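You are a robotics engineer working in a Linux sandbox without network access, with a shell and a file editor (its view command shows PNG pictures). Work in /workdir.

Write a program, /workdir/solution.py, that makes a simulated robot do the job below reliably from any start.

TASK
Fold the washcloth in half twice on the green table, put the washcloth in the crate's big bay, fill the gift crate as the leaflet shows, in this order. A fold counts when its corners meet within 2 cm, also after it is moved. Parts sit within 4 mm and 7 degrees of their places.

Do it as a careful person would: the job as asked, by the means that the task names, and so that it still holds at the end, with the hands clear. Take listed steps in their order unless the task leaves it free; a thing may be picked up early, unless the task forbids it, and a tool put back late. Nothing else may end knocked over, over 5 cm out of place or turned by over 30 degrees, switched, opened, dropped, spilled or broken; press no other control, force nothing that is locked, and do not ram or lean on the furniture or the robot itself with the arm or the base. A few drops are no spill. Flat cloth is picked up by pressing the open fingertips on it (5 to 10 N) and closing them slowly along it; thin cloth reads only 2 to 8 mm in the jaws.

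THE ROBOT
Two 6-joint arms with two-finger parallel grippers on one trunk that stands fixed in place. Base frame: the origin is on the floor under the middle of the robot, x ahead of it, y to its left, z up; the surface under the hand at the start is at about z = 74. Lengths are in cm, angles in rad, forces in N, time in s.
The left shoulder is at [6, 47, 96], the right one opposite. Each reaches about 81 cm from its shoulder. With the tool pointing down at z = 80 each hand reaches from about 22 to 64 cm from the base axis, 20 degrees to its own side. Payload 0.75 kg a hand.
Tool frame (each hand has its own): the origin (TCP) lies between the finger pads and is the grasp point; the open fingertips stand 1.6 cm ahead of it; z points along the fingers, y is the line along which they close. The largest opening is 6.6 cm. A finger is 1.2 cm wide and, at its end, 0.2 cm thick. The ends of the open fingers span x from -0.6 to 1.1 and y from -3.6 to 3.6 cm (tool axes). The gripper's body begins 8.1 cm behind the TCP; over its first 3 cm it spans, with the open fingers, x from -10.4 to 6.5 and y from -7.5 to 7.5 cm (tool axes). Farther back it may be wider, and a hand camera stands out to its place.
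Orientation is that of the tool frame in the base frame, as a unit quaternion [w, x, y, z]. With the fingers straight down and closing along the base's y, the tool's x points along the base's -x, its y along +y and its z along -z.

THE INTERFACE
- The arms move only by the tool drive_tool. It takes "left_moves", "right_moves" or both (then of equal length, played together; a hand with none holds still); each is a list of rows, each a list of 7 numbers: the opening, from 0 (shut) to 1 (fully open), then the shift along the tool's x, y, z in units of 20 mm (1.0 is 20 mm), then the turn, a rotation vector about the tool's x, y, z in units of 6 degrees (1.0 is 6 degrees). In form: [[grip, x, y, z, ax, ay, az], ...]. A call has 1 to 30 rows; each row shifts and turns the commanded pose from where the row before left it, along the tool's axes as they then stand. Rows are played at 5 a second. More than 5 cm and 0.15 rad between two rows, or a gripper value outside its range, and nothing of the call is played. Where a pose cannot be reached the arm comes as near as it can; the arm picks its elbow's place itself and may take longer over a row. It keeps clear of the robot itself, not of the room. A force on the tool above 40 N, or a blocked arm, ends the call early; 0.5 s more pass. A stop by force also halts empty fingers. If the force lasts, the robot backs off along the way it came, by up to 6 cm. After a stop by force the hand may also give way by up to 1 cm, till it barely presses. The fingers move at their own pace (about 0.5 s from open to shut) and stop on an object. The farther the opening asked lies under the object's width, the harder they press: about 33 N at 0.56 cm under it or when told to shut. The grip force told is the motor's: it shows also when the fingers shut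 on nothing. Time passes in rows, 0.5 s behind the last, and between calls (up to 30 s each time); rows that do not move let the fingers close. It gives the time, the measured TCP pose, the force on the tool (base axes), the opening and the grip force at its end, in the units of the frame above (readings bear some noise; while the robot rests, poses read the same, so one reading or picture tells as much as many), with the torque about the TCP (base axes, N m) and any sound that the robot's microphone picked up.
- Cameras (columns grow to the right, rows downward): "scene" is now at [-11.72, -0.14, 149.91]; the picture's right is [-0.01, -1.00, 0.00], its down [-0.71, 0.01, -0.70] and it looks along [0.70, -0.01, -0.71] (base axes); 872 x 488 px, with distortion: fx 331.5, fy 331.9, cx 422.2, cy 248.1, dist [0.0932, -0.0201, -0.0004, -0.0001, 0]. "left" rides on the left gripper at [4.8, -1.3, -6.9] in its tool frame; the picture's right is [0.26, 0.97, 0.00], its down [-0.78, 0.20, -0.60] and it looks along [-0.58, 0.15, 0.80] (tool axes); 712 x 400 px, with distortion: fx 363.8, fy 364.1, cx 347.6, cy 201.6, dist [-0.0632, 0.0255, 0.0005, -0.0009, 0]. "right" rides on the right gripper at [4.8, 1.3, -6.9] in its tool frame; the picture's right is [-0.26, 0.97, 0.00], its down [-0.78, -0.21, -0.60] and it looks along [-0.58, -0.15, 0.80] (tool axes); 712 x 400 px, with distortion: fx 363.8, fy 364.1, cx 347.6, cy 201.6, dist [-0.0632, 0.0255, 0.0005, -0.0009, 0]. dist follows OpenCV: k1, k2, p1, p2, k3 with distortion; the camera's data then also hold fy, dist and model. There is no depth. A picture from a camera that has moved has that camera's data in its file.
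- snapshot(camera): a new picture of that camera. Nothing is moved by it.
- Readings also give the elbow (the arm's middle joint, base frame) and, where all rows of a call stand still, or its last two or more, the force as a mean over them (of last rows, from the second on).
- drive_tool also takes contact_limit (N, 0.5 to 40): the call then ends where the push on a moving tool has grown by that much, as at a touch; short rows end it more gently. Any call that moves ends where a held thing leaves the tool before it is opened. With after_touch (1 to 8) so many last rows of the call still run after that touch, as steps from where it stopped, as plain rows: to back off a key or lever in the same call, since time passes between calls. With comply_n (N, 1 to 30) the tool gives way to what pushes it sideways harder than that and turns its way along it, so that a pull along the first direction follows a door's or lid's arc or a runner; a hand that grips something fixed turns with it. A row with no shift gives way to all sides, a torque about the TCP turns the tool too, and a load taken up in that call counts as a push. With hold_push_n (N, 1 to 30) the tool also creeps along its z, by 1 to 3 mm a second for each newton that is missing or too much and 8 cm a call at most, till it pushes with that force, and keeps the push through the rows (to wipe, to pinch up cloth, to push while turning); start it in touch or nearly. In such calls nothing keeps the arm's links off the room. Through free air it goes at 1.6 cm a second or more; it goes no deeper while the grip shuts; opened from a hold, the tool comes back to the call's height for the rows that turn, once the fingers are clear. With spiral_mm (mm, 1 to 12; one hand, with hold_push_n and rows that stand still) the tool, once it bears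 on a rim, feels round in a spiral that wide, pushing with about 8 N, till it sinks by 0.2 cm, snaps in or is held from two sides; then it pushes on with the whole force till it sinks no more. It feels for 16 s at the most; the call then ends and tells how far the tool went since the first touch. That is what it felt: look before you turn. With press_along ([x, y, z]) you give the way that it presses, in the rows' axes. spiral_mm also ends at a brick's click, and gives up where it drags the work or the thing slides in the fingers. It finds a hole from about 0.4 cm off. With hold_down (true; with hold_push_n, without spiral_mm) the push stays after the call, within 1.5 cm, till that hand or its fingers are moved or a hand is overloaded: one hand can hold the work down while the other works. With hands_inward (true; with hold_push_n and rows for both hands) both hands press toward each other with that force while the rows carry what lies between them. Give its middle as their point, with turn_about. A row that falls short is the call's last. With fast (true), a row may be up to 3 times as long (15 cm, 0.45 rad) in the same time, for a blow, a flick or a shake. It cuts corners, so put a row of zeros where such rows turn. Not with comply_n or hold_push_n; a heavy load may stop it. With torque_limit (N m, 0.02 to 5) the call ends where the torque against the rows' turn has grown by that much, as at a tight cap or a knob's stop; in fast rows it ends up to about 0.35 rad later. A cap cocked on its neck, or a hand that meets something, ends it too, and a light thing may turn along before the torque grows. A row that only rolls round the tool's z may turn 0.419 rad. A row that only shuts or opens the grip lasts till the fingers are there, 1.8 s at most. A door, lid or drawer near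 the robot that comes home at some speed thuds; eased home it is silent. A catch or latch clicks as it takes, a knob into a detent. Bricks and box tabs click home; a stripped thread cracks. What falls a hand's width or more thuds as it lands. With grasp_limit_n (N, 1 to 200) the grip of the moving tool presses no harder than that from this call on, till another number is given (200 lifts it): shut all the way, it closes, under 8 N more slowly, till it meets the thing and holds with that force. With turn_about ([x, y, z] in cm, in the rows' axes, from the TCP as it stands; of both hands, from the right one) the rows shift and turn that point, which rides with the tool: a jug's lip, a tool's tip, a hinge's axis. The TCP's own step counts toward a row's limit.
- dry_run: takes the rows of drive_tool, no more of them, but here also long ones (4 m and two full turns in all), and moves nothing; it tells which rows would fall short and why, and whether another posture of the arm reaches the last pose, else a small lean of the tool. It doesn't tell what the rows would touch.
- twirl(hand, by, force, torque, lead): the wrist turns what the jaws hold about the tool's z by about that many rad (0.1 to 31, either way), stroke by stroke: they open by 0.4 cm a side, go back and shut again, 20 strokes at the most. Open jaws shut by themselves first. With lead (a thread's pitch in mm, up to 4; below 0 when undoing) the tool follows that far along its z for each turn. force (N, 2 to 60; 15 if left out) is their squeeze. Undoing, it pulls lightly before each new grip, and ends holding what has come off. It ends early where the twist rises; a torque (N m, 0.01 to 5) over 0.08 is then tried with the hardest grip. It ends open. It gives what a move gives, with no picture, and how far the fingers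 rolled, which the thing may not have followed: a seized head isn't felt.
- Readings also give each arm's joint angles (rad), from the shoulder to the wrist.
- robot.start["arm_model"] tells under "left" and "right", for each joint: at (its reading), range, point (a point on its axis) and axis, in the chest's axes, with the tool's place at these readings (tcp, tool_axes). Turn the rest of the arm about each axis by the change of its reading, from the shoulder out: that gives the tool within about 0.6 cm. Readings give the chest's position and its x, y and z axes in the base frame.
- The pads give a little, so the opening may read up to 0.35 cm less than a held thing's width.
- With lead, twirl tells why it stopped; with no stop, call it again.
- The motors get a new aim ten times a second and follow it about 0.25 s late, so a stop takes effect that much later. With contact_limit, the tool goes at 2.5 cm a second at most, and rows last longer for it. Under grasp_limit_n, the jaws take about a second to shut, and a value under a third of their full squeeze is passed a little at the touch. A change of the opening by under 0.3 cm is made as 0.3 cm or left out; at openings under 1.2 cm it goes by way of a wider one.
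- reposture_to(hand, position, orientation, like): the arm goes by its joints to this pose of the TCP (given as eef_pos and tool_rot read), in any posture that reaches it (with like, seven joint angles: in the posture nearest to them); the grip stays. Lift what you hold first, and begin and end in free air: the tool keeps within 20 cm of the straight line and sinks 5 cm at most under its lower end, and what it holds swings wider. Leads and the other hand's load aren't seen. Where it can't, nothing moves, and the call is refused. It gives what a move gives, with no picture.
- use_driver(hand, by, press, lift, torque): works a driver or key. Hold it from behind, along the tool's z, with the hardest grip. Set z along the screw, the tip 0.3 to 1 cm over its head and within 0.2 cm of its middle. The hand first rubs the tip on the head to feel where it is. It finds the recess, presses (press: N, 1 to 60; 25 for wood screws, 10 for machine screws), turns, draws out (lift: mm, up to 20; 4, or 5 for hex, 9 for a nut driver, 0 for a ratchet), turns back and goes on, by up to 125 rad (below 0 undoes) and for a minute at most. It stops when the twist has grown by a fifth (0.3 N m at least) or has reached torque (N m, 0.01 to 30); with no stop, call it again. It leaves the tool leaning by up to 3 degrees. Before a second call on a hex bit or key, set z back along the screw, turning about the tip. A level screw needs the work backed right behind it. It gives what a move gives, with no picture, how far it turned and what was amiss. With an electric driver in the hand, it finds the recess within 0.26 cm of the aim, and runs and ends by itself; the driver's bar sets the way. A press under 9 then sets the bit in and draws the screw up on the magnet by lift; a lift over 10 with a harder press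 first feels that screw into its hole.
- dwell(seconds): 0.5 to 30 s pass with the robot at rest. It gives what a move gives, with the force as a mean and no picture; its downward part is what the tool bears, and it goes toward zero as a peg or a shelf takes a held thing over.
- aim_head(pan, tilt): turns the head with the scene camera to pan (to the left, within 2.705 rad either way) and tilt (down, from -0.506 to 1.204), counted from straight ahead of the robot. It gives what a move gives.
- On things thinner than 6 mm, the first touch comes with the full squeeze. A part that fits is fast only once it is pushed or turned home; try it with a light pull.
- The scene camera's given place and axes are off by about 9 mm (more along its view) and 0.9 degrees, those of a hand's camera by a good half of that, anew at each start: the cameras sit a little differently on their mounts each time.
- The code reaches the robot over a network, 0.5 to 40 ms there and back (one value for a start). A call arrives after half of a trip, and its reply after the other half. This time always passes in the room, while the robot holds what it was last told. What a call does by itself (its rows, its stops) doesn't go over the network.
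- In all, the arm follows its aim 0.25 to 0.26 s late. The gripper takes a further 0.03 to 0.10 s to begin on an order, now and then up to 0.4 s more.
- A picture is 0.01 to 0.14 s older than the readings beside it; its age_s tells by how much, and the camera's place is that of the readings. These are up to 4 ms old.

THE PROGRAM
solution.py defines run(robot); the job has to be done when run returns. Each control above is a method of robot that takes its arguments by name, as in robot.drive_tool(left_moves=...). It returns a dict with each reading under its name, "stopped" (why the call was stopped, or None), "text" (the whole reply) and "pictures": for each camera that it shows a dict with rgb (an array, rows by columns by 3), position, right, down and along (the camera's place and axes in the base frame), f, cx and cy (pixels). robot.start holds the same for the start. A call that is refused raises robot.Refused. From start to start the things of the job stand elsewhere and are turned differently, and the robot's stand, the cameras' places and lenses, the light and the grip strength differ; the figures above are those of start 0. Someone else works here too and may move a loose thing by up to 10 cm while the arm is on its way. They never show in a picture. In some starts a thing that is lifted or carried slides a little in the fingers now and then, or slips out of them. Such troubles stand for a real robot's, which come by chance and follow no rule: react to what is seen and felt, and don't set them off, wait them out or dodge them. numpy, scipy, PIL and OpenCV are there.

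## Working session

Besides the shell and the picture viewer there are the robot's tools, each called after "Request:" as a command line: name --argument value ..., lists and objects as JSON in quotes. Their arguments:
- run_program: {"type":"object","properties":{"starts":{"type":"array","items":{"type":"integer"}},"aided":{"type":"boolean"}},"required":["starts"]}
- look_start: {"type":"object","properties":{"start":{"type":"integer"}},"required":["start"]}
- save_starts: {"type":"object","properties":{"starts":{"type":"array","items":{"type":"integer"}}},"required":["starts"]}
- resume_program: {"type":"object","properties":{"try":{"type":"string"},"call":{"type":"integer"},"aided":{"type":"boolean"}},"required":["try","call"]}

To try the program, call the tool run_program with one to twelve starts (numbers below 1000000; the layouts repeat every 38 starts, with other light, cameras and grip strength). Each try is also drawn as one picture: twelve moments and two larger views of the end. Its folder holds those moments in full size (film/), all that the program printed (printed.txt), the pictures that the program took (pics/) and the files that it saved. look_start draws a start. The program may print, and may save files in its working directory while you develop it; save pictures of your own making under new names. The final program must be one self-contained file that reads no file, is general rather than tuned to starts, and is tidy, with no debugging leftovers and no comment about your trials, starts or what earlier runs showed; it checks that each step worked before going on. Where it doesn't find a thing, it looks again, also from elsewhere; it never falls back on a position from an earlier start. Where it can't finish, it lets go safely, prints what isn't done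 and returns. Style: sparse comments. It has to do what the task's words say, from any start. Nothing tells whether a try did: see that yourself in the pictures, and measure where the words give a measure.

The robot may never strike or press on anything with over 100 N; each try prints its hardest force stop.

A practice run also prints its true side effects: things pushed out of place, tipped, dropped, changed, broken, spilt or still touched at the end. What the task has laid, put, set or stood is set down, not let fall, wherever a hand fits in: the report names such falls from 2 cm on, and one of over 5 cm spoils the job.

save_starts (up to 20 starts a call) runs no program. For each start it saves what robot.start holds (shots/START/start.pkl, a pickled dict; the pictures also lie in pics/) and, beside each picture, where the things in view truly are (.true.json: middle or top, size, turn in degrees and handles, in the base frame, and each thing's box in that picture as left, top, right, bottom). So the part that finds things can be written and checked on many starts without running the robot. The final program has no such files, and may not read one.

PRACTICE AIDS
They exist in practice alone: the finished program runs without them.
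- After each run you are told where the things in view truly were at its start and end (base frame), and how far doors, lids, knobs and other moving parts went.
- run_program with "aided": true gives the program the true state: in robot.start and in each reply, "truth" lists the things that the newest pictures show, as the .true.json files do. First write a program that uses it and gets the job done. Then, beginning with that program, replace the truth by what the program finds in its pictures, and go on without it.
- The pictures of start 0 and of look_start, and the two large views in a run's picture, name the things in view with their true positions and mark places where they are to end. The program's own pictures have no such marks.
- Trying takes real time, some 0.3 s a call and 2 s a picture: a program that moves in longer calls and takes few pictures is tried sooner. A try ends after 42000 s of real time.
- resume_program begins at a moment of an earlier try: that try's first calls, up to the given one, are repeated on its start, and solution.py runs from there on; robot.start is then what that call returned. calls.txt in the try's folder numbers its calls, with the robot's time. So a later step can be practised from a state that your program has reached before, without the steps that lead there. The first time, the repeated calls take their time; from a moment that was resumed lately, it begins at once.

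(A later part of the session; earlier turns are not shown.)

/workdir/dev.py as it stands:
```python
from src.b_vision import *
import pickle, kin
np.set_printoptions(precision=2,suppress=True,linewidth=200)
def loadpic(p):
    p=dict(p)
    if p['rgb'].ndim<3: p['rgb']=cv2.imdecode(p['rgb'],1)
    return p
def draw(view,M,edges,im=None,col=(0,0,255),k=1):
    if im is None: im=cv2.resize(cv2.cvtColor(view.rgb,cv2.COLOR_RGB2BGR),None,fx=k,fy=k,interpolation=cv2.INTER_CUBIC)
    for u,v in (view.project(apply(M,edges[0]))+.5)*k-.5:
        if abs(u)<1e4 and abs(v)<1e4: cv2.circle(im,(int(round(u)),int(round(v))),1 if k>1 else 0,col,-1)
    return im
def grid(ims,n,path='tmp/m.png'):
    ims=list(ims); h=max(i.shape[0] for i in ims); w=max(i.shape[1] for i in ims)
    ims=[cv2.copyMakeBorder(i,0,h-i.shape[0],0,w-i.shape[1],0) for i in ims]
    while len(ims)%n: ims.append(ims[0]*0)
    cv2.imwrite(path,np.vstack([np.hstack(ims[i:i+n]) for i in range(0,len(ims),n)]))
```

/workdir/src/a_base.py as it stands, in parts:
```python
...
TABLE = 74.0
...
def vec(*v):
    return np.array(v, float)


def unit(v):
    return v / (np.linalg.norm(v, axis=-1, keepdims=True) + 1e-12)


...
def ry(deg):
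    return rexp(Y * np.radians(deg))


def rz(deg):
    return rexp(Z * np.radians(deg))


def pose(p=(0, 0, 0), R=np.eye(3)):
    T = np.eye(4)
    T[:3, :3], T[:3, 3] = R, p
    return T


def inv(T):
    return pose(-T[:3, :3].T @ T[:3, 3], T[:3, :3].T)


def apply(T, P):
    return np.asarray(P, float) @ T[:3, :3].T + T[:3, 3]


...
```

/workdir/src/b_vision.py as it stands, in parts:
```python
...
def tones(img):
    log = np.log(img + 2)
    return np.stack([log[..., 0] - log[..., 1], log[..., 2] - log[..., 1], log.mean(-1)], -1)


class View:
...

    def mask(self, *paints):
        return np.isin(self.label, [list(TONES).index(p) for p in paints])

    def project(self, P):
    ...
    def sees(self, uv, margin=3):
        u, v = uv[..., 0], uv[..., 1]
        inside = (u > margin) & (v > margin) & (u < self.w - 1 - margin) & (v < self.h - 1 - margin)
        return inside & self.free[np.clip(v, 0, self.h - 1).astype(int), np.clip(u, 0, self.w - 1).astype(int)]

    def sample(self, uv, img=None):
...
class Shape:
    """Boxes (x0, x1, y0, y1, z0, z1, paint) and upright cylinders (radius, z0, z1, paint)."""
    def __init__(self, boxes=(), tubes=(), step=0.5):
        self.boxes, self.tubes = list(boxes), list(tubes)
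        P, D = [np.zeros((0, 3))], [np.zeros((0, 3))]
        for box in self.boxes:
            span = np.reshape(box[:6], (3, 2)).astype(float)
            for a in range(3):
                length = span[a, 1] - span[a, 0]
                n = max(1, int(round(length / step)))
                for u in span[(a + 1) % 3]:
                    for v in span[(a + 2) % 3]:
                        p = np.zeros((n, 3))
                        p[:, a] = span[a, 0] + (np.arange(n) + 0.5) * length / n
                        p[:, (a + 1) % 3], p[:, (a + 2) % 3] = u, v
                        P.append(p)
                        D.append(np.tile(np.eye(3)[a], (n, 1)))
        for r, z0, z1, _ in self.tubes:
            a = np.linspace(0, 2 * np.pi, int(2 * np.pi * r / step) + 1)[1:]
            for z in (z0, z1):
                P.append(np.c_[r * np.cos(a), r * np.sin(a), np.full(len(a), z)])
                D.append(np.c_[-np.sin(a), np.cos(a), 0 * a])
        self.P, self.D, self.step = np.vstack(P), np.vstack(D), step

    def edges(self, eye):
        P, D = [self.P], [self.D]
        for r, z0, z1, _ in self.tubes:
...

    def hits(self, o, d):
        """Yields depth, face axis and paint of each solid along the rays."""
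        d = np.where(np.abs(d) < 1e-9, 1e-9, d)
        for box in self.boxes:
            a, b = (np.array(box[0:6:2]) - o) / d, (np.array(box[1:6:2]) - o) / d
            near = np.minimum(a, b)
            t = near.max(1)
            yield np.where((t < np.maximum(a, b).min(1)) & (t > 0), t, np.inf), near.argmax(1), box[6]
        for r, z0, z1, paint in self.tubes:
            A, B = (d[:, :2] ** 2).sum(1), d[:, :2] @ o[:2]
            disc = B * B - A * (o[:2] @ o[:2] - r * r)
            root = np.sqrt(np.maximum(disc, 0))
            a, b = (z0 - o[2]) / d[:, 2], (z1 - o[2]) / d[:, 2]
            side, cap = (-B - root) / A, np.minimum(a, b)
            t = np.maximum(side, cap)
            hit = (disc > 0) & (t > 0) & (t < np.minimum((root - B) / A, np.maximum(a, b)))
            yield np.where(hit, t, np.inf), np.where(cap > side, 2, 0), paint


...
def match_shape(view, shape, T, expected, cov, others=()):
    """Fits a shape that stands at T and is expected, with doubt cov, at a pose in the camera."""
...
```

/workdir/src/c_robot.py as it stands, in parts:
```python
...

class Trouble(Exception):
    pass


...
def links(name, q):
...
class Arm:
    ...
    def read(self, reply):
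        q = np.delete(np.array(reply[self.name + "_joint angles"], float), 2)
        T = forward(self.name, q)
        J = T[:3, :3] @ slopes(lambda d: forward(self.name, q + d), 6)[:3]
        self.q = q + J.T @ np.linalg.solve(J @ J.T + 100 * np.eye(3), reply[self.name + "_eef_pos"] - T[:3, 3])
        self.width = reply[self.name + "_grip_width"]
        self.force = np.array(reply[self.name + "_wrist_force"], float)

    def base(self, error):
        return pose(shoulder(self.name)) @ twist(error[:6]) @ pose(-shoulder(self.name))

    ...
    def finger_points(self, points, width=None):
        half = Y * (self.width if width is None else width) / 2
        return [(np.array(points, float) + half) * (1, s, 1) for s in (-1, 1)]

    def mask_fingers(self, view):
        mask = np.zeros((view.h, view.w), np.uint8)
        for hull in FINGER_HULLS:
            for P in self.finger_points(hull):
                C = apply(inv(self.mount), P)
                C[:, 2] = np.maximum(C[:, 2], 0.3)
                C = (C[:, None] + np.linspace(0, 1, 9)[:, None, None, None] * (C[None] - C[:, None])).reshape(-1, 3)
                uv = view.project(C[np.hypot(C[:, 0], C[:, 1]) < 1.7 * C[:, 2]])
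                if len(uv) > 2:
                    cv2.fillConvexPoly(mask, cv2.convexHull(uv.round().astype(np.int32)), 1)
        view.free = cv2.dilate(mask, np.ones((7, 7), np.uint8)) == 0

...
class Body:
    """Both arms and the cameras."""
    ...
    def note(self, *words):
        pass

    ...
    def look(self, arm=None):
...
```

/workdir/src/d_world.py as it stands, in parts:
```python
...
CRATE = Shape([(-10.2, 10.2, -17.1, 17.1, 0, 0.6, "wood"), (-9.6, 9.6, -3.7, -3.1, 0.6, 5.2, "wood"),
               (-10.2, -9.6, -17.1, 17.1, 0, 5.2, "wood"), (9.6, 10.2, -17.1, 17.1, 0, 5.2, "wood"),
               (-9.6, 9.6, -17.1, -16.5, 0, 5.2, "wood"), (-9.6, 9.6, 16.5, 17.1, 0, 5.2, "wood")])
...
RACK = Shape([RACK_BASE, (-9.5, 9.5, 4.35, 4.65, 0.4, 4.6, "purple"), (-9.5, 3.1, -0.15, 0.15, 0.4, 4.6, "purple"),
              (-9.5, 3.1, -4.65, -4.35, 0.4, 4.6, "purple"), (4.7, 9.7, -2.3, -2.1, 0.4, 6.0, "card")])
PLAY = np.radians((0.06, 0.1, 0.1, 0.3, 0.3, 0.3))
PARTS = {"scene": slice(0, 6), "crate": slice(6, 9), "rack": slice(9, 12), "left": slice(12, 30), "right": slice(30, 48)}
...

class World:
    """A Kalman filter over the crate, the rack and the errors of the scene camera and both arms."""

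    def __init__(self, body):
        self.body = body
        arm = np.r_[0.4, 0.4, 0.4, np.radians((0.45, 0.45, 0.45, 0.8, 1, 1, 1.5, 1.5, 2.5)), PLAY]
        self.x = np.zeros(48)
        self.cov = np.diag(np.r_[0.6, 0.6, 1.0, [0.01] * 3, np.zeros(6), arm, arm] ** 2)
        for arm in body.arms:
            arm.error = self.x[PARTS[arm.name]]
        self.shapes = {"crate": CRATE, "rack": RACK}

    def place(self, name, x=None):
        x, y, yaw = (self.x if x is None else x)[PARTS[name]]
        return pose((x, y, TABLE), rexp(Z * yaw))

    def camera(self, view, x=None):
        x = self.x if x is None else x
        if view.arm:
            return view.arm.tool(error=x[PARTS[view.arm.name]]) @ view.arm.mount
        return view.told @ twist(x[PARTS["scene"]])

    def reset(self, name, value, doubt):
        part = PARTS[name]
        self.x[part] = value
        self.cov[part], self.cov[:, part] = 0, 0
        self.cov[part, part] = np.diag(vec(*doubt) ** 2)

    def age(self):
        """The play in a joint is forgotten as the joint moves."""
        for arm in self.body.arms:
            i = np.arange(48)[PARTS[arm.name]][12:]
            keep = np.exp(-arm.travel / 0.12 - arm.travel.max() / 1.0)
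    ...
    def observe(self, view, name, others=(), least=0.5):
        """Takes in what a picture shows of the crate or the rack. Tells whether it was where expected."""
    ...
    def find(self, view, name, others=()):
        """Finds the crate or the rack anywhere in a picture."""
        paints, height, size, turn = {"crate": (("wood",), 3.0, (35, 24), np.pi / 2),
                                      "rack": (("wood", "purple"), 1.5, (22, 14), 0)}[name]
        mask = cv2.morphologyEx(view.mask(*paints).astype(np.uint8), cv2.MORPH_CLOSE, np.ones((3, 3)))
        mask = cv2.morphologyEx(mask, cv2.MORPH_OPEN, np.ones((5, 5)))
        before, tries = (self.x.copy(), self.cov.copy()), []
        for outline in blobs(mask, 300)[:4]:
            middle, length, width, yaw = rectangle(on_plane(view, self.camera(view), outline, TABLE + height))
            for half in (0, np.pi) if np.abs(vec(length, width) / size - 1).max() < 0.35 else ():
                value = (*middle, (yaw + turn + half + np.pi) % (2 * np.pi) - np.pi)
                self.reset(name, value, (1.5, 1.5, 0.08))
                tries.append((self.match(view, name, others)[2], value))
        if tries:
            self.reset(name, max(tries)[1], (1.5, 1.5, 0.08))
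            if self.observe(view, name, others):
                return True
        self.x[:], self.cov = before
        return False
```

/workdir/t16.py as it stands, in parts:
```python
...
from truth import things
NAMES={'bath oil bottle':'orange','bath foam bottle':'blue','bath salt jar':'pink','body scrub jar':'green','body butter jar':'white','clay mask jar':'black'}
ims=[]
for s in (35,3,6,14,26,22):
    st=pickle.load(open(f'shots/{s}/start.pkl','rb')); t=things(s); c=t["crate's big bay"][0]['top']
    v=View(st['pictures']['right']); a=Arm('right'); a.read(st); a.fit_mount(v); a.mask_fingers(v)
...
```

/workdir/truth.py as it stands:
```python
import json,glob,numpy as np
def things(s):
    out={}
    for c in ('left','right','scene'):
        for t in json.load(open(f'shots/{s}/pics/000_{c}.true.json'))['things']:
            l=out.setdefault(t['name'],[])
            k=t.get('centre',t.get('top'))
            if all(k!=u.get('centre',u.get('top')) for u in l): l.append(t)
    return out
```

View /workdir/tmp/m.png

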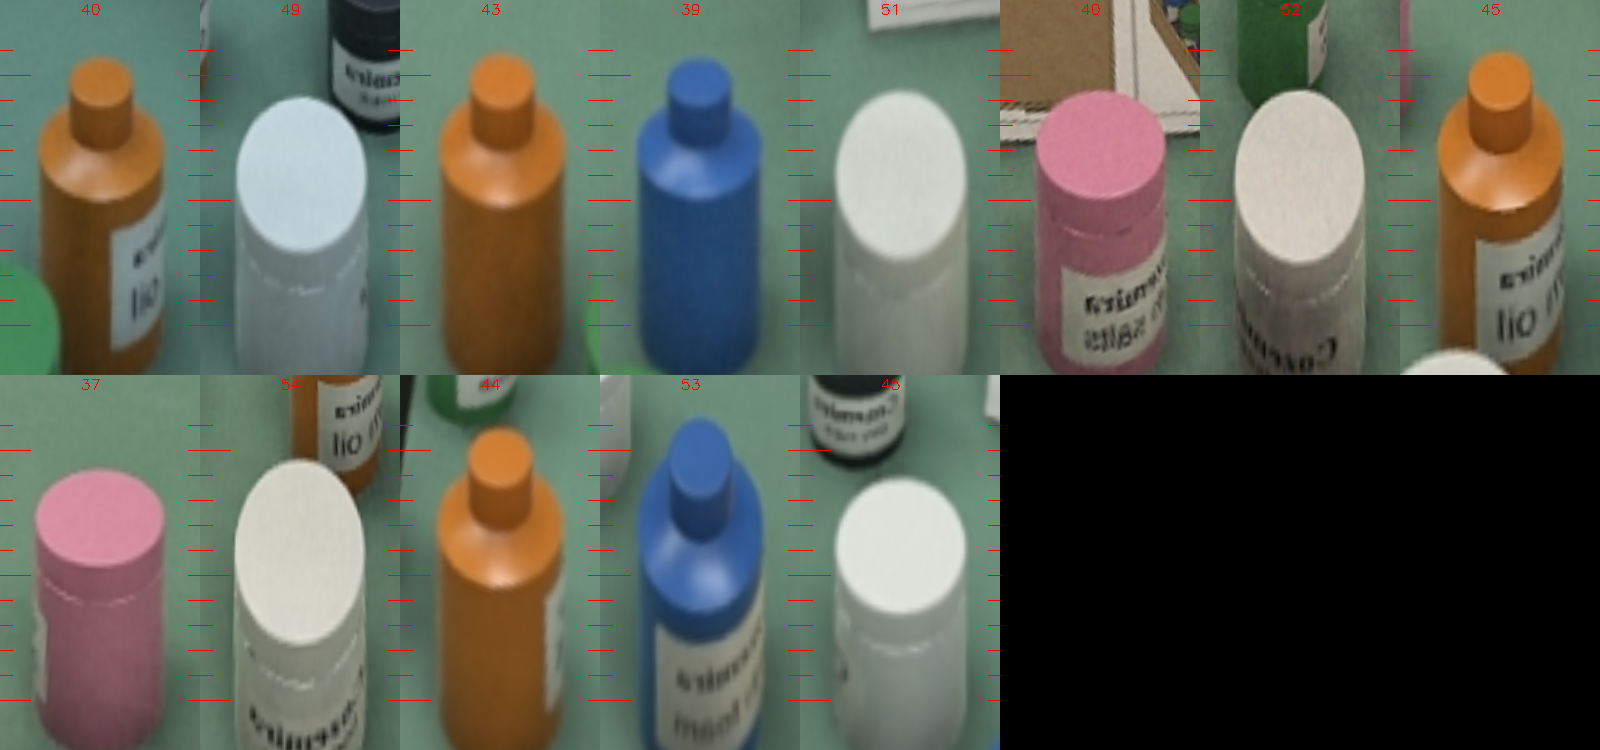

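```bash
cd /workdir && python3 - <<'EOF'
p='src/b_vision.py'; t=open(p).read()
t=t.replace('''    def hits(self, o, d):''','''    def distance(self, P):
        """Signed distance from each point to the nearest solid."""
        gaps = [np.abs(P - np.reshape(b[:6], (3, 2)).mean(1)) - np.ptp(np.reshape(b[:6], (3, 2)), axis=1) / 2
                for b in self.boxes]
        gaps += [np.c_[np.hypot(P[:, 0], P[:, 1]) - r, np.abs(P[:, 2] - (z0 + z1) / 2) - (z1 - z0) / 2]
                 for r, z0, z1, _ in self.tubes]
        return np.min([np.linalg.norm(np.maximum(g, 0), axis=1) + np.minimum(g.max(1), 0) for g in gaps], 0)

    def hits(self, o, d):''')
t=t.replace('''        self.P, self.D, self.step = np.vstack(P), np.vstack(D), step
''','''        self.P, self.D, self.step = np.vstack(P), np.vstack(D), step
        self.middle = (self.P.min(0) + self.P.max(0)) / 2
        self.radius = np.linalg.norm(self.P - self.middle, axis=1).max()
''')
t=t.replace('''    def mask(self, *paints):''','''    def shows(self, camera, P, *paints):
        """For points in the base frame: 1 where the picture has one of the paints."""
        C = apply(inv(camera), P)
        uv = self.project(C)
        return self.sample(uv, self.mask(*paints).astype(np.float32)) * (self.sees(uv, 0) & (C[..., 2] > 1))

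    def mask(self, *paints):''')
open(p,'w').write(t)

p='src/c_robot.py'; t=open(p).read()
t=t.replace('''class Trouble(Exception):''','''def lattice(x0, x1, y0, y1, z0, z1, step=1.4):
    """Points on a box's surface."""
    axes = [np.linspace(a, b, int(np.ceil((b - a) / step)) + 1) for a, b in ((x0, x1), (y0, y1), (z0, z1))]
    P = np.stack(np.meshgrid(*axes), -1).reshape(-1, 3)
    return P[((P == P.min(0)) | (P == P.max(0))).any(1)]


FINGER = np.array([(x, y, z) for z in np.linspace(1.6, -8, 17)
                   for x in np.linspace(np.interp(-z, (-1.6, 3.6, 5), (-0.6, -2.1, -2.8)),
                                        np.interp(-z, (-1.6, 3.6, 5), (0.9, 1.9, 2.9)), 4)
                   for y in (np.interp(-z, (0, 3.6), (0, 0.4)), np.interp(-z, (-1.6, 3.6), (0.27, 2.5)))])
PALM = np.vstack([lattice(-3.6, 3.6, -7.5, 7.5, -11.1, -8.1), lattice(3.3, 6.5, -3, 3, -9, -5.8),
                  lattice(-10.4, -3.6, -2.6, 2.6, -15, -8.3)])


class Trouble(Exception):''')
t=t.replace('''    def mask_fingers(self, view):''','''    def hull(self, q, width=None):
        """Points of the hand and forearm, each with a radius, in the base frame."""
        frames = [self.base(self.error) @ T for T in links(self.name, q + self.error[6:12] + self.error[12:])]
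        P = apply(frames[5], np.vstack([*self.finger_points(FINGER, self.opening if width is None else width), PALM]))
        wrist = frames[3][:3, 3]
        spine = np.vstack([np.linspace(apply(frames[5], -13 * Z), wrist, 3), np.linspace(wrist, frames[2][:3, 3], 9)])
        return np.vstack([P, spine]), np.r_[np.zeros(len(P)), np.full(len(spine), 4.5)]

    def mask_fingers(self, view):''')
open(p,'w').write(t)

p='src/d_world.py'; t=open(p).read()
t=t.replace('''PLAY = np''','''JARS = {paint: Shape(tubes=[(2.5, 0, 7.1, paint), (1.25, 7.1, 9.8, paint)]) for paint in ("orange", "blue")}
JARS |= {paint: Shape(tubes=[(2.6, 0, top, paint)])
         for paint, top in (("pink", 7.4), ("green", 7.4), ("white", 6.4), ("black", 6.4))}
LEAFLET = Shape([(0, 1, -21, 21, 0, 28.2, "card")], step=5)
PLAY = np''')
t=t.replace('''class World:''','''def locate_jar(view, camera, paint, spots):
    """The spot on which a jar's colour best fills its outline without spilling over, and the score."""
    tubes = JARS[paint].tubes
    spots = spots[view.shows(camera, spots + Z * (tubes[-1][2] - 0.3), paint) > 0.5]
    if not len(spots):
        return None, 0.0
    ahead = unit((spots - camera[:3, 3]) * (1, 1, 0))
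    frames = np.stack([ahead, np.cross(Z, ahead), np.broadcast_to(Z, ahead.shape)], 1)
    turn = np.linspace(0, 2 * np.pi, 8, endpoint=False)
    inside = [(0.75 * r * np.cos(a), 0.75 * r * np.sin(a), z) for r, _, top, _ in tubes for a in turn
              for z in (top - 0.1, top - 1.2)]
    r, _, top, _ = tubes[-1]
    outside = [((r + 0.9) * np.cos(a), (r + 0.9) * np.sin(a), top + 0.2) for a in np.linspace(-1, 1, 5)]
    outside += [(0, s * (tubes[0][0] + 0.8), tubes[0][2] - d) for s in (-1, 1) for d in (0, 1, 2)]
    foot = [(0, s * 1.6, z) for s in (-1, 0, 1) for z in (0.8, 2, 3.2)]
    def share(P, *paints):
        return view.shows(camera, spots[:, None] + np.array(P) @ frames, *paints).mean(1)

    score = share(inside, paint) - share(outside, paint) - 0.5 * share(foot, "table") + 0.2 * share(outside, "table")
    return spots[score.argmax()], score.max()


def table_spots(x0, x1, y0, y1, step):
    return np.stack(np.meshgrid(np.arange(x0, x1, step), np.arange(y0, y1, step), [TABLE]), -1).reshape(-1, 3)


class World:''')
t=t.replace('''        self.shapes = {"crate": CRATE, "rack": RACK}
''','''        self.shapes = {"crate": CRATE, "rack": RACK}
        self.found, self.jars, self.leaflet = set(), {}, None

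    def solids(self, *without):
        """Everything known to stand on the table, as shapes and their poses."""
        things = {name: (self.shapes[name], self.place(name)) for name in self.found}
        things |= {paint: (JARS[paint], pose(p)) for paint, p in self.jars.items()}
        if self.leaflet is not None:
            things["leaflet"] = LEAFLET, self.leaflet
        return [thing for name, thing in things.items() if name not in without]

    def clearance(self, P, radius=0.0, without=(), floor=True):
        """How near points come to things; up to 3 cm is told."""
        radius = np.broadcast_to(radius, len(P))
        least = min(3.0, (P[:, 2] - radius).min() - TABLE) if floor else 3.0
        for shape, T in self.solids(*without):
            Q = apply(inv(T), P)
            near = np.linalg.norm(Q - shape.middle, axis=1) - radius < shape.radius + least
            if near.any():
                least = min(least, (shape.distance(Q[near]) - radius[near]).min())
        return least
''')
t=t.replace('''            if self.observe(view, name, others):
                return True''','''            if self.observe(view, name, others):
                self.found.add(name)
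                return True''')
t+='''
    def find_leaflet(self, view):
        """The leaflet is a tent whose white front rises from the table."""
        camera, best = self.camera(view), 0.5
        across = np.linspace(-20, 20, 11)
        probes = (([(0.25, y, 0.7) for y in across], ("white",), 1), ([(-0.9, y, 0) for y in across], ("table",), 1),
                  ([(0.36 * z, y, z) for y in (-22, 22) for z in (2, 5)], ("table",), 0.5))
        spots = table_spots(45, 95, -35, 40, 0.7)
        spots = spots[view.shows(camera, spots + 2 * Z + 0.7 * X, "table") < 0.5]
        for yaw in range(-30, 31, 2) if len(spots) else ():
            score = sum(weight * view.shows(camera, spots[:, None] + np.array(P) @ rz(yaw).T, *paints).mean(1)
                        for P, paints, weight in probes) / 2.5
            if score.max() > best:
                best, self.leaflet = score.max(), pose(spots[score.argmax()], rz(yaw) @ ry(20))

    def find_jar(self, view, paint, near=None, within=12.0):
        """Looks for a jar on the green table, or round a place, and takes note of where it stands."""
        camera = self.camera(view)
        spots = table_spots(24, 100, -72, 30, 0.5) if near is None else \\
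            table_spots(near[0] - within, near[0] + within, near[1] - within, near[1] + within, 0.4)
        for shape, T in self.solids(*JARS):
            spots = spots[shape.distance(apply(inv(T), spots + 0.3 * Z)) > 1.5]
        if self.leaflet is not None:
            Q = apply(inv(self.leaflet), spots)
            spots = spots[(Q[:, 0] < 0) | (np.abs(Q[:, 1]) > 22)]
        spot, score = locate_jar(view, camera, paint, spots)
        self.body.note("jar", paint, spot, score)
        if score < 0.6:
            return False
        T, cov = pose(spot), np.diag(vec(0.5, 0.5, 0.1, 1e-3, 1e-3, 1e-3) ** 2)
        M, _, share = match_shape(view, JARS[paint], T, inv(camera) @ T, cov, self.solids(paint))
        self.body.note("fit", (camera @ M)[:3, 3], share)
        self.jars[paint] = vec(*(camera @ M)[:2, 3], TABLE) if share > 0.4 else spot
        return True
'''
open(p,'w').write(t)
EOF
cat > t17.py <<'EOF'
from dev import *
from src.d_world import *
from truth import things
import time
NAMES={'bath oil bottle':'orange','bath foam bottle':'blue','bath salt jar':'pink','body scrub jar':'green','body butter jar':'white','clay mask jar':'black'}
class Fake:
    def __init__(s,st): s.start=st
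    def snapshot(s,camera): return s.start
ims=[]
for s in range(40):
    st=pickle.load(open(f'shots/{s}/start.pkl','rb')); t=things(s)
    b=Body(Fake(st)); w=World(b); L=[]; b.note=lambda *a:L.append(a)
    v=b.look(); w.find(v,'crate'); w.find(v,'rack'); t0=time.time(); w.find_leaflet(v); t1=time.time()
    c=t["crate's big bay"][0]['top']; G=pose((c[0],c[1]-6.7,74))@inv(w.place('crate'))
    out=[]
    for n,p in NAMES.items():
        L.clear(); ok=w.find_jar(v,p)
        e=np.linalg.norm(apply(G,w.jars[p])[:2]-t[n][0]['centre'][:2]) if ok and n in t else -1
        out.append(f"{p[:3]} {L[0][3]:.2f} "+(f"{L[1][2]:.1f} {e:.1f}" if ok else '-'))
    print(s,' | '.join(out),'' if w.leaflet is None else w.leaflet[:2,3].round(),round(t1-t0,1),round(time.time()-t1,1)) 
    im=cv2.cvtColor(v.rgb,cv2.COLOR_RGB2BGR)
    for sh,T in w.solids('crate','rack'): draw(v,inv(w.camera(v))@T,(sh.P,),im)
    u=v.project(apply(inv(v.told),(65,-20,80))).astype(int); ims.append(cv2.getRectSubPix(im,(300,170),(float(u[0]),float(u[1]))))
grid(ims[:30],6)
EOF
python3 t17.py
```

```text
0 ora 0.73 0.8 0.1 | blu 1.18 0.9 0.2 | pin 1.20 0.9 0.0 | gre 1.20 1.0 0.1 | whi 1.20 1.0 0.0 | bla 1.20 0.8 0.0 [ 82. -17.] 0.4 0.4
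1 ora 0.84 0.8 0.1 | blu 1.20 0.8 0.1 | pin 1.20 1.0 0.0 | gre 1.20 0.9 0.1 | whi 1.20 1.0 0.0 | bla 1.13 0.9 0.1 [71. -3.] 0.4 0.5
2 ora 0.84 0.9 0.2 | blu 1.02 0.8 0.3 | pin -0.09 - | gre 1.14 0.9 0.1 | whi 1.07 1.0 0.0 | bla 0.88 0.9 0.2 [ 70. -27.] 0.4 0.2
3 ora 0.81 0.8 0.2 | blu 1.14 0.9 0.2 | pin 1.20 1.0 0.1 | gre 1.20 0.9 0.1 | whi 1.20 1.0 0.1 | bla 1.07 0.7 0.1 [ 77. -20.] 0.4 0.3
4 ora 0.21 - | blu 1.00 0.8 0.1 | pin 0.26 - | gre 1.08 1.0 0.0 | whi 0.87 1.0 0.0 | bla 1.02 0.8 0.1 [74. -9.] 0.4 0.2
5 ora 0.31 - | blu 0.96 0.7 0.2 | pin 1.16 0.9 0.1 | gre 1.20 1.0 0.0 | whi 0.86 1.0 0.1 | bla 1.20 1.0 0.1 [ 72. -17.] 0.4 0.4
6 ora 0.42 - | blu 0.00 - | pin 0.35 - | gre 0.87 0.6 0.5 | whi 1.20 1.0 0.1 | bla 1.14 0.7 0.1 [ 63. -23.] 0.4 0.4
7 ora -0.12 - | blu 0.00 - | pin 1.12 0.9 0.1 | gre 0.76 0.8 0.2 | whi 0.92 0.7 66.1 | bla 0.88 0.4 51.7 [ 57. -29.] 0.4 0.5
8 ora 0.59 - | blu 1.15 0.8 0.1 | pin 1.18 0.8 0.1 | gre 1.09 0.7 0.1 | whi 1.20 0.8 0.1 | bla 1.14 0.8 0.2 [71. -6.] 0.3 0.5
9 ora 0.96 0.8 0.1 | blu 1.11 0.8 0.1 | pin 1.17 0.9 0.0 | gre 1.09 0.9 0.1 | whi 1.12 1.0 0.0 | bla 1.01 0.8 0.1 [74. -1.] 0.4 0.4
10 ora 0.75 0.8 0.1 | blu 0.30 - | pin 1.17 0.9 0.1 | gre 1.05 0.9 0.2 | whi 1.20 1.0 0.3 | bla 1.15 0.9 0.2 [68. -8.] 0.4 0.3
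11 ora 0.93 0.8 0.1 | blu 1.07 0.8 0.2 | pin 0.02 - | gre 1.17 0.9 0.1 | whi 0.90 1.0 0.0 | bla 1.14 0.9 0.0 [ 71. -15.] 0.4 0.3
12 ora 0.93 0.8 0.1 | blu 1.09 0.8 0.2 | pin 1.19 1.0 0.1 | gre 1.18 0.8 0.1 | whi 1.20 1.0 0.0 | bla 1.14 0.8 0.0 [75. -3.] 0.4 0.3
13 ora 0.82 0.7 0.0 | blu 1.16 0.9 0.1 | pin 1.20 1.0 0.1 | gre 1.20 0.9 0.1 | whi 1.20 1.0 0.1 | bla 1.11 0.9 0.2 [ 75. -15.] 0.4 0.4
14 ora 0.77 0.8 0.1 | blu 1.13 0.8 0.2 | pin 0.17 - | gre 0.95 0.6 0.2 | whi 1.16 0.9 0.1 | bla 0.83 0.7 0.2 [60.  5.] 0.4 0.5
15 ora 0.89 0.8 0.0 | blu 1.07 0.7 0.3 | pin 1.20 1.0 0.1 | gre 1.11 0.8 0.1 | whi 0.87 0.9 0.1 | bla 1.10 0.9 0.1 [ 74. -18.] 0.4 0.4
16 ora 0.37 - | blu 0.94 0.7 0.2 | pin 1.18 1.0 0.0 | gre 1.00 0.7 0.1 | whi 1.16 1.0 0.0 | bla 1.12 0.9 0.2 [ 77. -13.] 0.4 0.5
17 ora 0.90 0.8 0.1 | blu 1.15 0.9 0.1 | pin 1.20 1.0 0.1 | gre 1.09 0.9 0.0 | whi 1.20 0.9 0.1 | bla 1.00 0.9 0.2 [63. 10.] 0.4 0.3
18 ora 0.78 0.8 0.1 | blu 1.00 0.8 0.1 | pin 1.20 1.0 0.0 | gre 0.23 - | whi 0.96 0.9 0.0 | bla 1.01 0.8 0.1 [70.  0.] 0.4 0.4
19 ora 0.94 0.8 0.0 | blu 1.11 0.8 0.1 | pin 1.20 0.9 0.0 | gre 1.14 0.9 0.1 | whi 1.20 0.9 0.1 | bla 0.84 1.0 0.1 [72.  3.] 0.4 0.4
20 ora 0.00 - | blu 1.13 0.9 0.1 | pin 1.20 0.8 0.1 | gre 1.15 0.9 0.1 | whi 1.20 0.9 0.1 | bla 0.76 0.3 64.4 [ 64. -20.] 0.4 0.4
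21 ora 0.42 - | blu 1.11 0.9 0.1 | pin 1.20 0.9 0.0 | gre 1.09 0.8 0.1 | whi 1.20 1.0 0.0 | bla 1.09 0.9 0.1 [ 76. -17.] 0.4 0.3
22 ora 0.89 0.9 0.1 | blu 1.01 0.8 0.1 | pin 1.16 0.9 0.1 | gre 0.11 - | whi 1.11 1.0 0.1 | bla 0.76 0.6 2.4 [ 72. -10.] 0.4 0.5
23 ora 0.00 - | blu 0.99 0.7 0.1 | pin 0.00 - | gre 1.20 0.9 0.1 | whi 1.20 0.8 0.1 | bla 1.20 0.9 0.1 [63. -3.] 0.4 0.4
24 ora 0.92 0.8 0.1 | blu 1.15 0.8 0.2 | pin 1.20 1.0 0.1 | gre 1.20 1.0 0.2 | whi 1.20 0.9 0.1 | bla 1.15 0.9 0.1 [73.  3.] 0.4 0.3
25 ora 0.73 0.7 0.1 | blu 1.11 0.7 0.1 | pin 1.15 0.8 0.0 | gre 1.09 0.7 0.1 | whi 1.20 0.9 0.1 | bla 1.06 0.8 0.0 [67.  0.] 0.4 0.6
26 ora 0.93 0.8 0.0 | blu 1.10 0.8 0.1 | pin 0.09 - | gre 1.15 0.9 0.1 | whi 1.05 1.0 0.1 | bla 1.01 0.8 0.2 [ 72. -22.] 0.4 0.4
27 ora -0.04 - | blu 1.07 0.9 0.1 | pin 1.12 0.8 0.0 | gre 0.00 - | whi 0.71 0.6 50.6 | bla 0.97 0.5 44.9 [ 59. -35.] 0.4 0.4
28 ora 0.87 0.8 0.1 | blu 1.06 0.8 0.1 | pin 1.08 0.9 0.1 | gre 1.20 0.9 0.2 | whi 1.20 1.0 0.0 | bla 1.12 1.0 0.1 [ 77. -10.] 0.4 0.3
29 ora 0.00 - | blu 0.00 - | pin 0.12 - | gre 0.06 - | whi 0.77 0.2 48.2 | bla 0.88 0.3 58.4 [ 56. -31.] 0.4 0.4
30 ora 0.88 0.8 0.1 | blu 1.10 0.8 0.1 | pin 1.19 0.9 0.0 | gre 1.18 0.9 0.1 | whi 1.20 1.0 0.0 | bla 1.11 0.9 0.2 [67. 11.] 0.4 0.4
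31 ora 0.95 0.8 0.0 | blu 1.08 0.8 0.1 | pin 1.20 0.9 0.0 | gre 0.59 - | whi 1.20 1.0 0.1 | bla 1.20 0.9 0.2 [75. -2.] 0.3 0.3
32 ora 0.80 0.7 0.1 | blu 1.03 0.8 0.1 | pin 1.19 0.9 0.1 | gre 0.22 - | whi 1.20 0.9 0.2 | bla 1.10 0.8 0.1 [67.  3.] 0.4 0.5
33 ora 0.90 0.8 0.2 | blu 1.03 0.8 0.1 | pin 1.12 0.9 0.1 | gre 1.11 0.9 0.1 | whi 1.20 0.9 0.0 | bla 0.95 0.9 0.1 [ 83. -19.] 0.4 0.3
34 ora 0.31 - | blu 1.15 0.8 0.1 | pin 1.20 0.9 0.1 | gre 0.72 0.5 0.2 | whi 1.20 1.0 0.1 | bla 0.99 0.9 0.1 [72.  3.] 0.4 0.3
35 ora 0.71 0.7 0.1 | blu 1.10 0.8 0.2 | pin 1.19 1.0 0.1 | gre 1.09 0.7 0.2 | whi 1.19 0.9 0.1 | bla 0.95 0.8 0.1 [ 78. -13.] 0.4 0.6
36 ora 0.00 - | blu 0.00 - | pin 1.11 0.8 0.1 | gre 0.43 - | whi 0.66 0.3 24.8 | bla 0.76 0.3 43.9 [ 58. -34.] 0.4 0.5
37 ora 0.90 0.8 0.1 | blu 1.03 0.8 0.1 | pin -0.04 - | gre 1.09 0.8 0.1 | whi 0.63 0.3 31.3 | bla 0.98 0.3 25.6 [ 78. -17.] 0.4 0.6
38 ora 0.00 - | blu 0.18 - | pin 1.14 0.9 0.1 | gre 0.00 - | whi 1.07 1.0 0.2 | bla 0.76 0.4 41.5 [ 55. -35.] 0.4 0.3
39 ora 0.87 0.8 0.1 | blu 1.18 0.9 0.2 | pin 1.19 1.0 0.0 | gre 1.20 1.0 0.1 | whi 1.20 1.0 0.0 | bla 1.11 0.9 0.1 [70.  0.] 0.4 0.4
```

View /workdir/tmp/m.png

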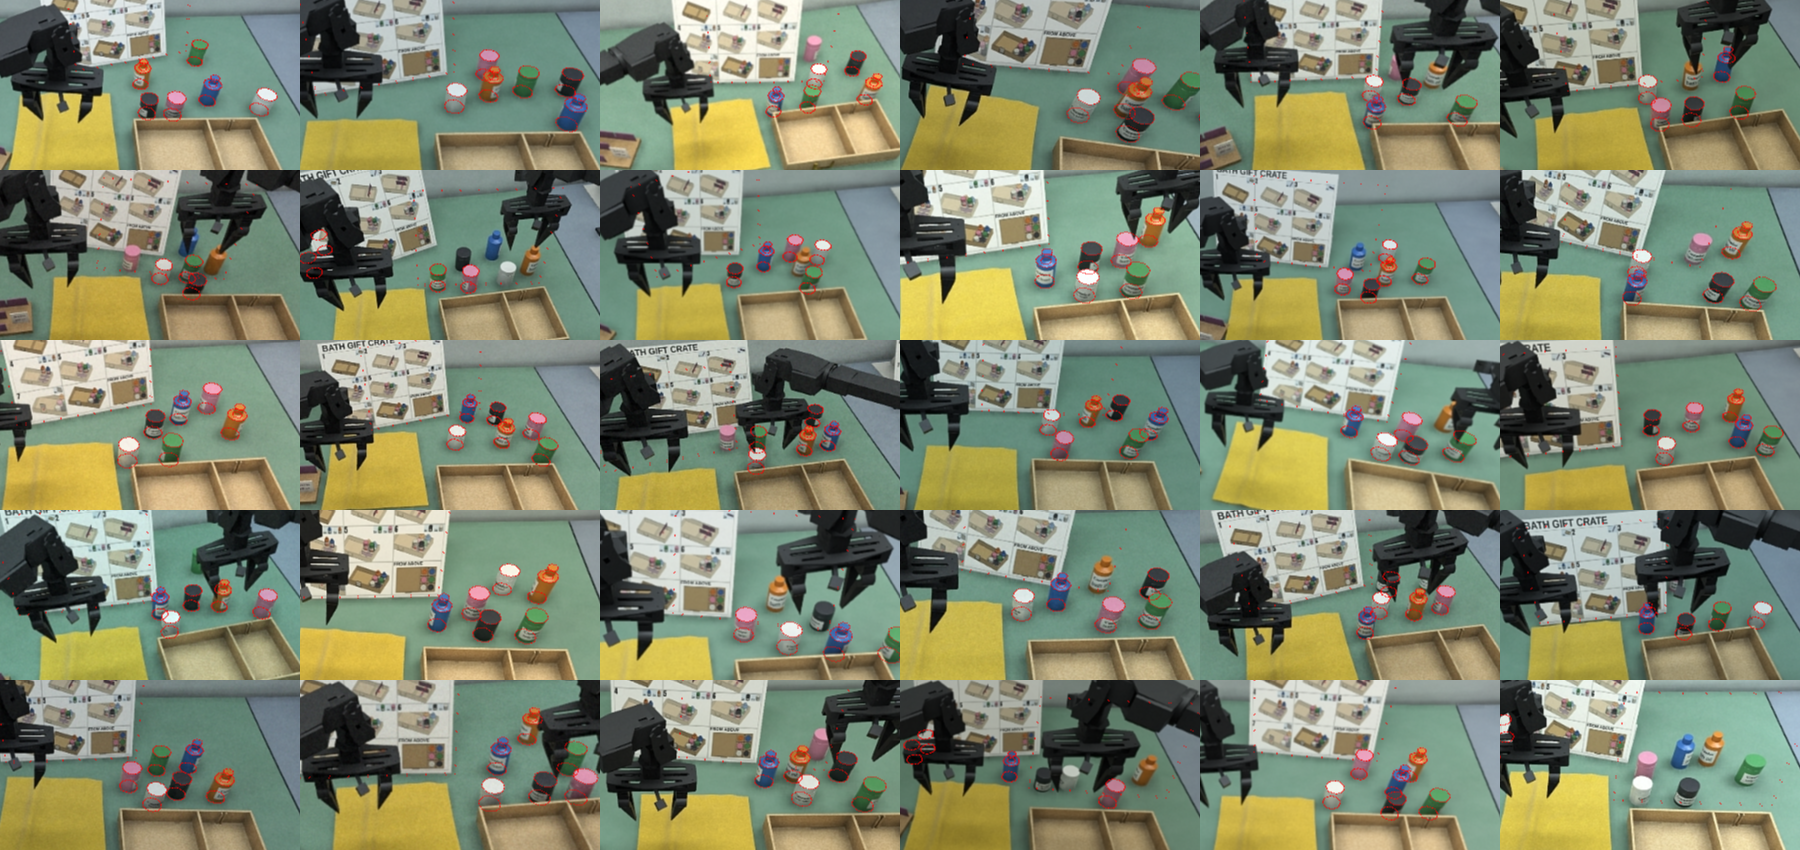

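```bash
cd /workdir && python3 - <<'EOF'
p='src/d_world.py'; t=open(p).read()
a=t.index("    def find_leaflet"); b=t.index("    def find_jar")
t=t[:a]+'''    def find_leaflet(self, view):
        """The leaflet is a tent whose white front rises from the table."""
        camera, best = self.camera(view), 0.6
        across = np.linspace(-20, 20, 9)
        probes = (([(0.25, y, 0.7) for y in across], "white", 0.2), ([(-0.9, y, 0) for y in across], "table", 0.25),
                  ([(0.36 * z, y, z) for y in across for z in (4, 10, 20)], "white", 0.35),
                  ([(0.36 * z, y, z) for y in (-21.8, 21.8) for z in (2, 5)], "table", 0.2))
        spots = table_spots(45, 95, -35, 40, 0.7)
        spots = spots[view.shows(camera, spots + 2 * Z + 0.7 * X, "table") < 0.5]
        for yaw in range(-30, 31, 2) if len(spots) else ():
            score = sum(weight * view.shows(camera, spots[:, None] + np.array(P) @ rz(yaw).T, paint).mean(1)
                        for P, paint, weight in probes)
            if score.max() > best:
                best, self.leaflet = score.max(), pose(spots[score.argmax()], rz(yaw) @ ry(20))

'''+t[b:]
open(p,'w').write(t)
EOF
cat > t18.py <<'EOF'
from dev import *
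from src.d_world import *
from truth import things
class Fake:
    def __init__(s,st): s.start=st
    def snapshot(s,camera): return s.start
L={}
for s in (0,1,3,9,12,13,15,17,19,24,25,28,30,31):
    st=pickle.load(open(f'shots/{s}/start.pkl','rb'))
    b=Body(Fake(st)); w=World(b); v=b.look(); w.find(v,'crate'); cam=w.camera(v)
    if not w.find_jar(v,'orange'): continue
    p=w.jars['orange']; d=unit((cam[:3,3]-p)*(1,1,0))
    T=tones(cv2.GaussianBlur(v.img,(0,0),.8))-b.tones['scene'][0]
    for k,q in dict(cap=9.8*Z,capside=1.25*d+8.9*Z,shoulder=1.9*d+7.5*Z,side=2.5*d+6.2*Z).items():
        L.setdefault(k,[]).append(v.sample(v.project(apply(inv(cam),[p+q])),T.astype(np.float32))[0])
for k in L: print(k,np.percentile(L[k],[10,50,90],axis=0).T.round(2).tolist())
EOF
python3 t18.py
```

```text
cap [[0.68, 0.72, 0.74], [-0.69, -0.64, -0.61], [-0.09, -0.05, -0.03]]
capside [[0.8, 0.83, 0.85], [-0.95, -0.89, -0.81], [-0.67, -0.64, -0.57]]
shoulder [[0.59, 0.63, 0.65], [-0.33, -0.3, -0.26], [0.1, 0.13, 0.17]]
side [[0.49, 0.59, 0.73], [-0.85, -0.35, -0.22], [-0.56, -0.32, -0.14]]
```

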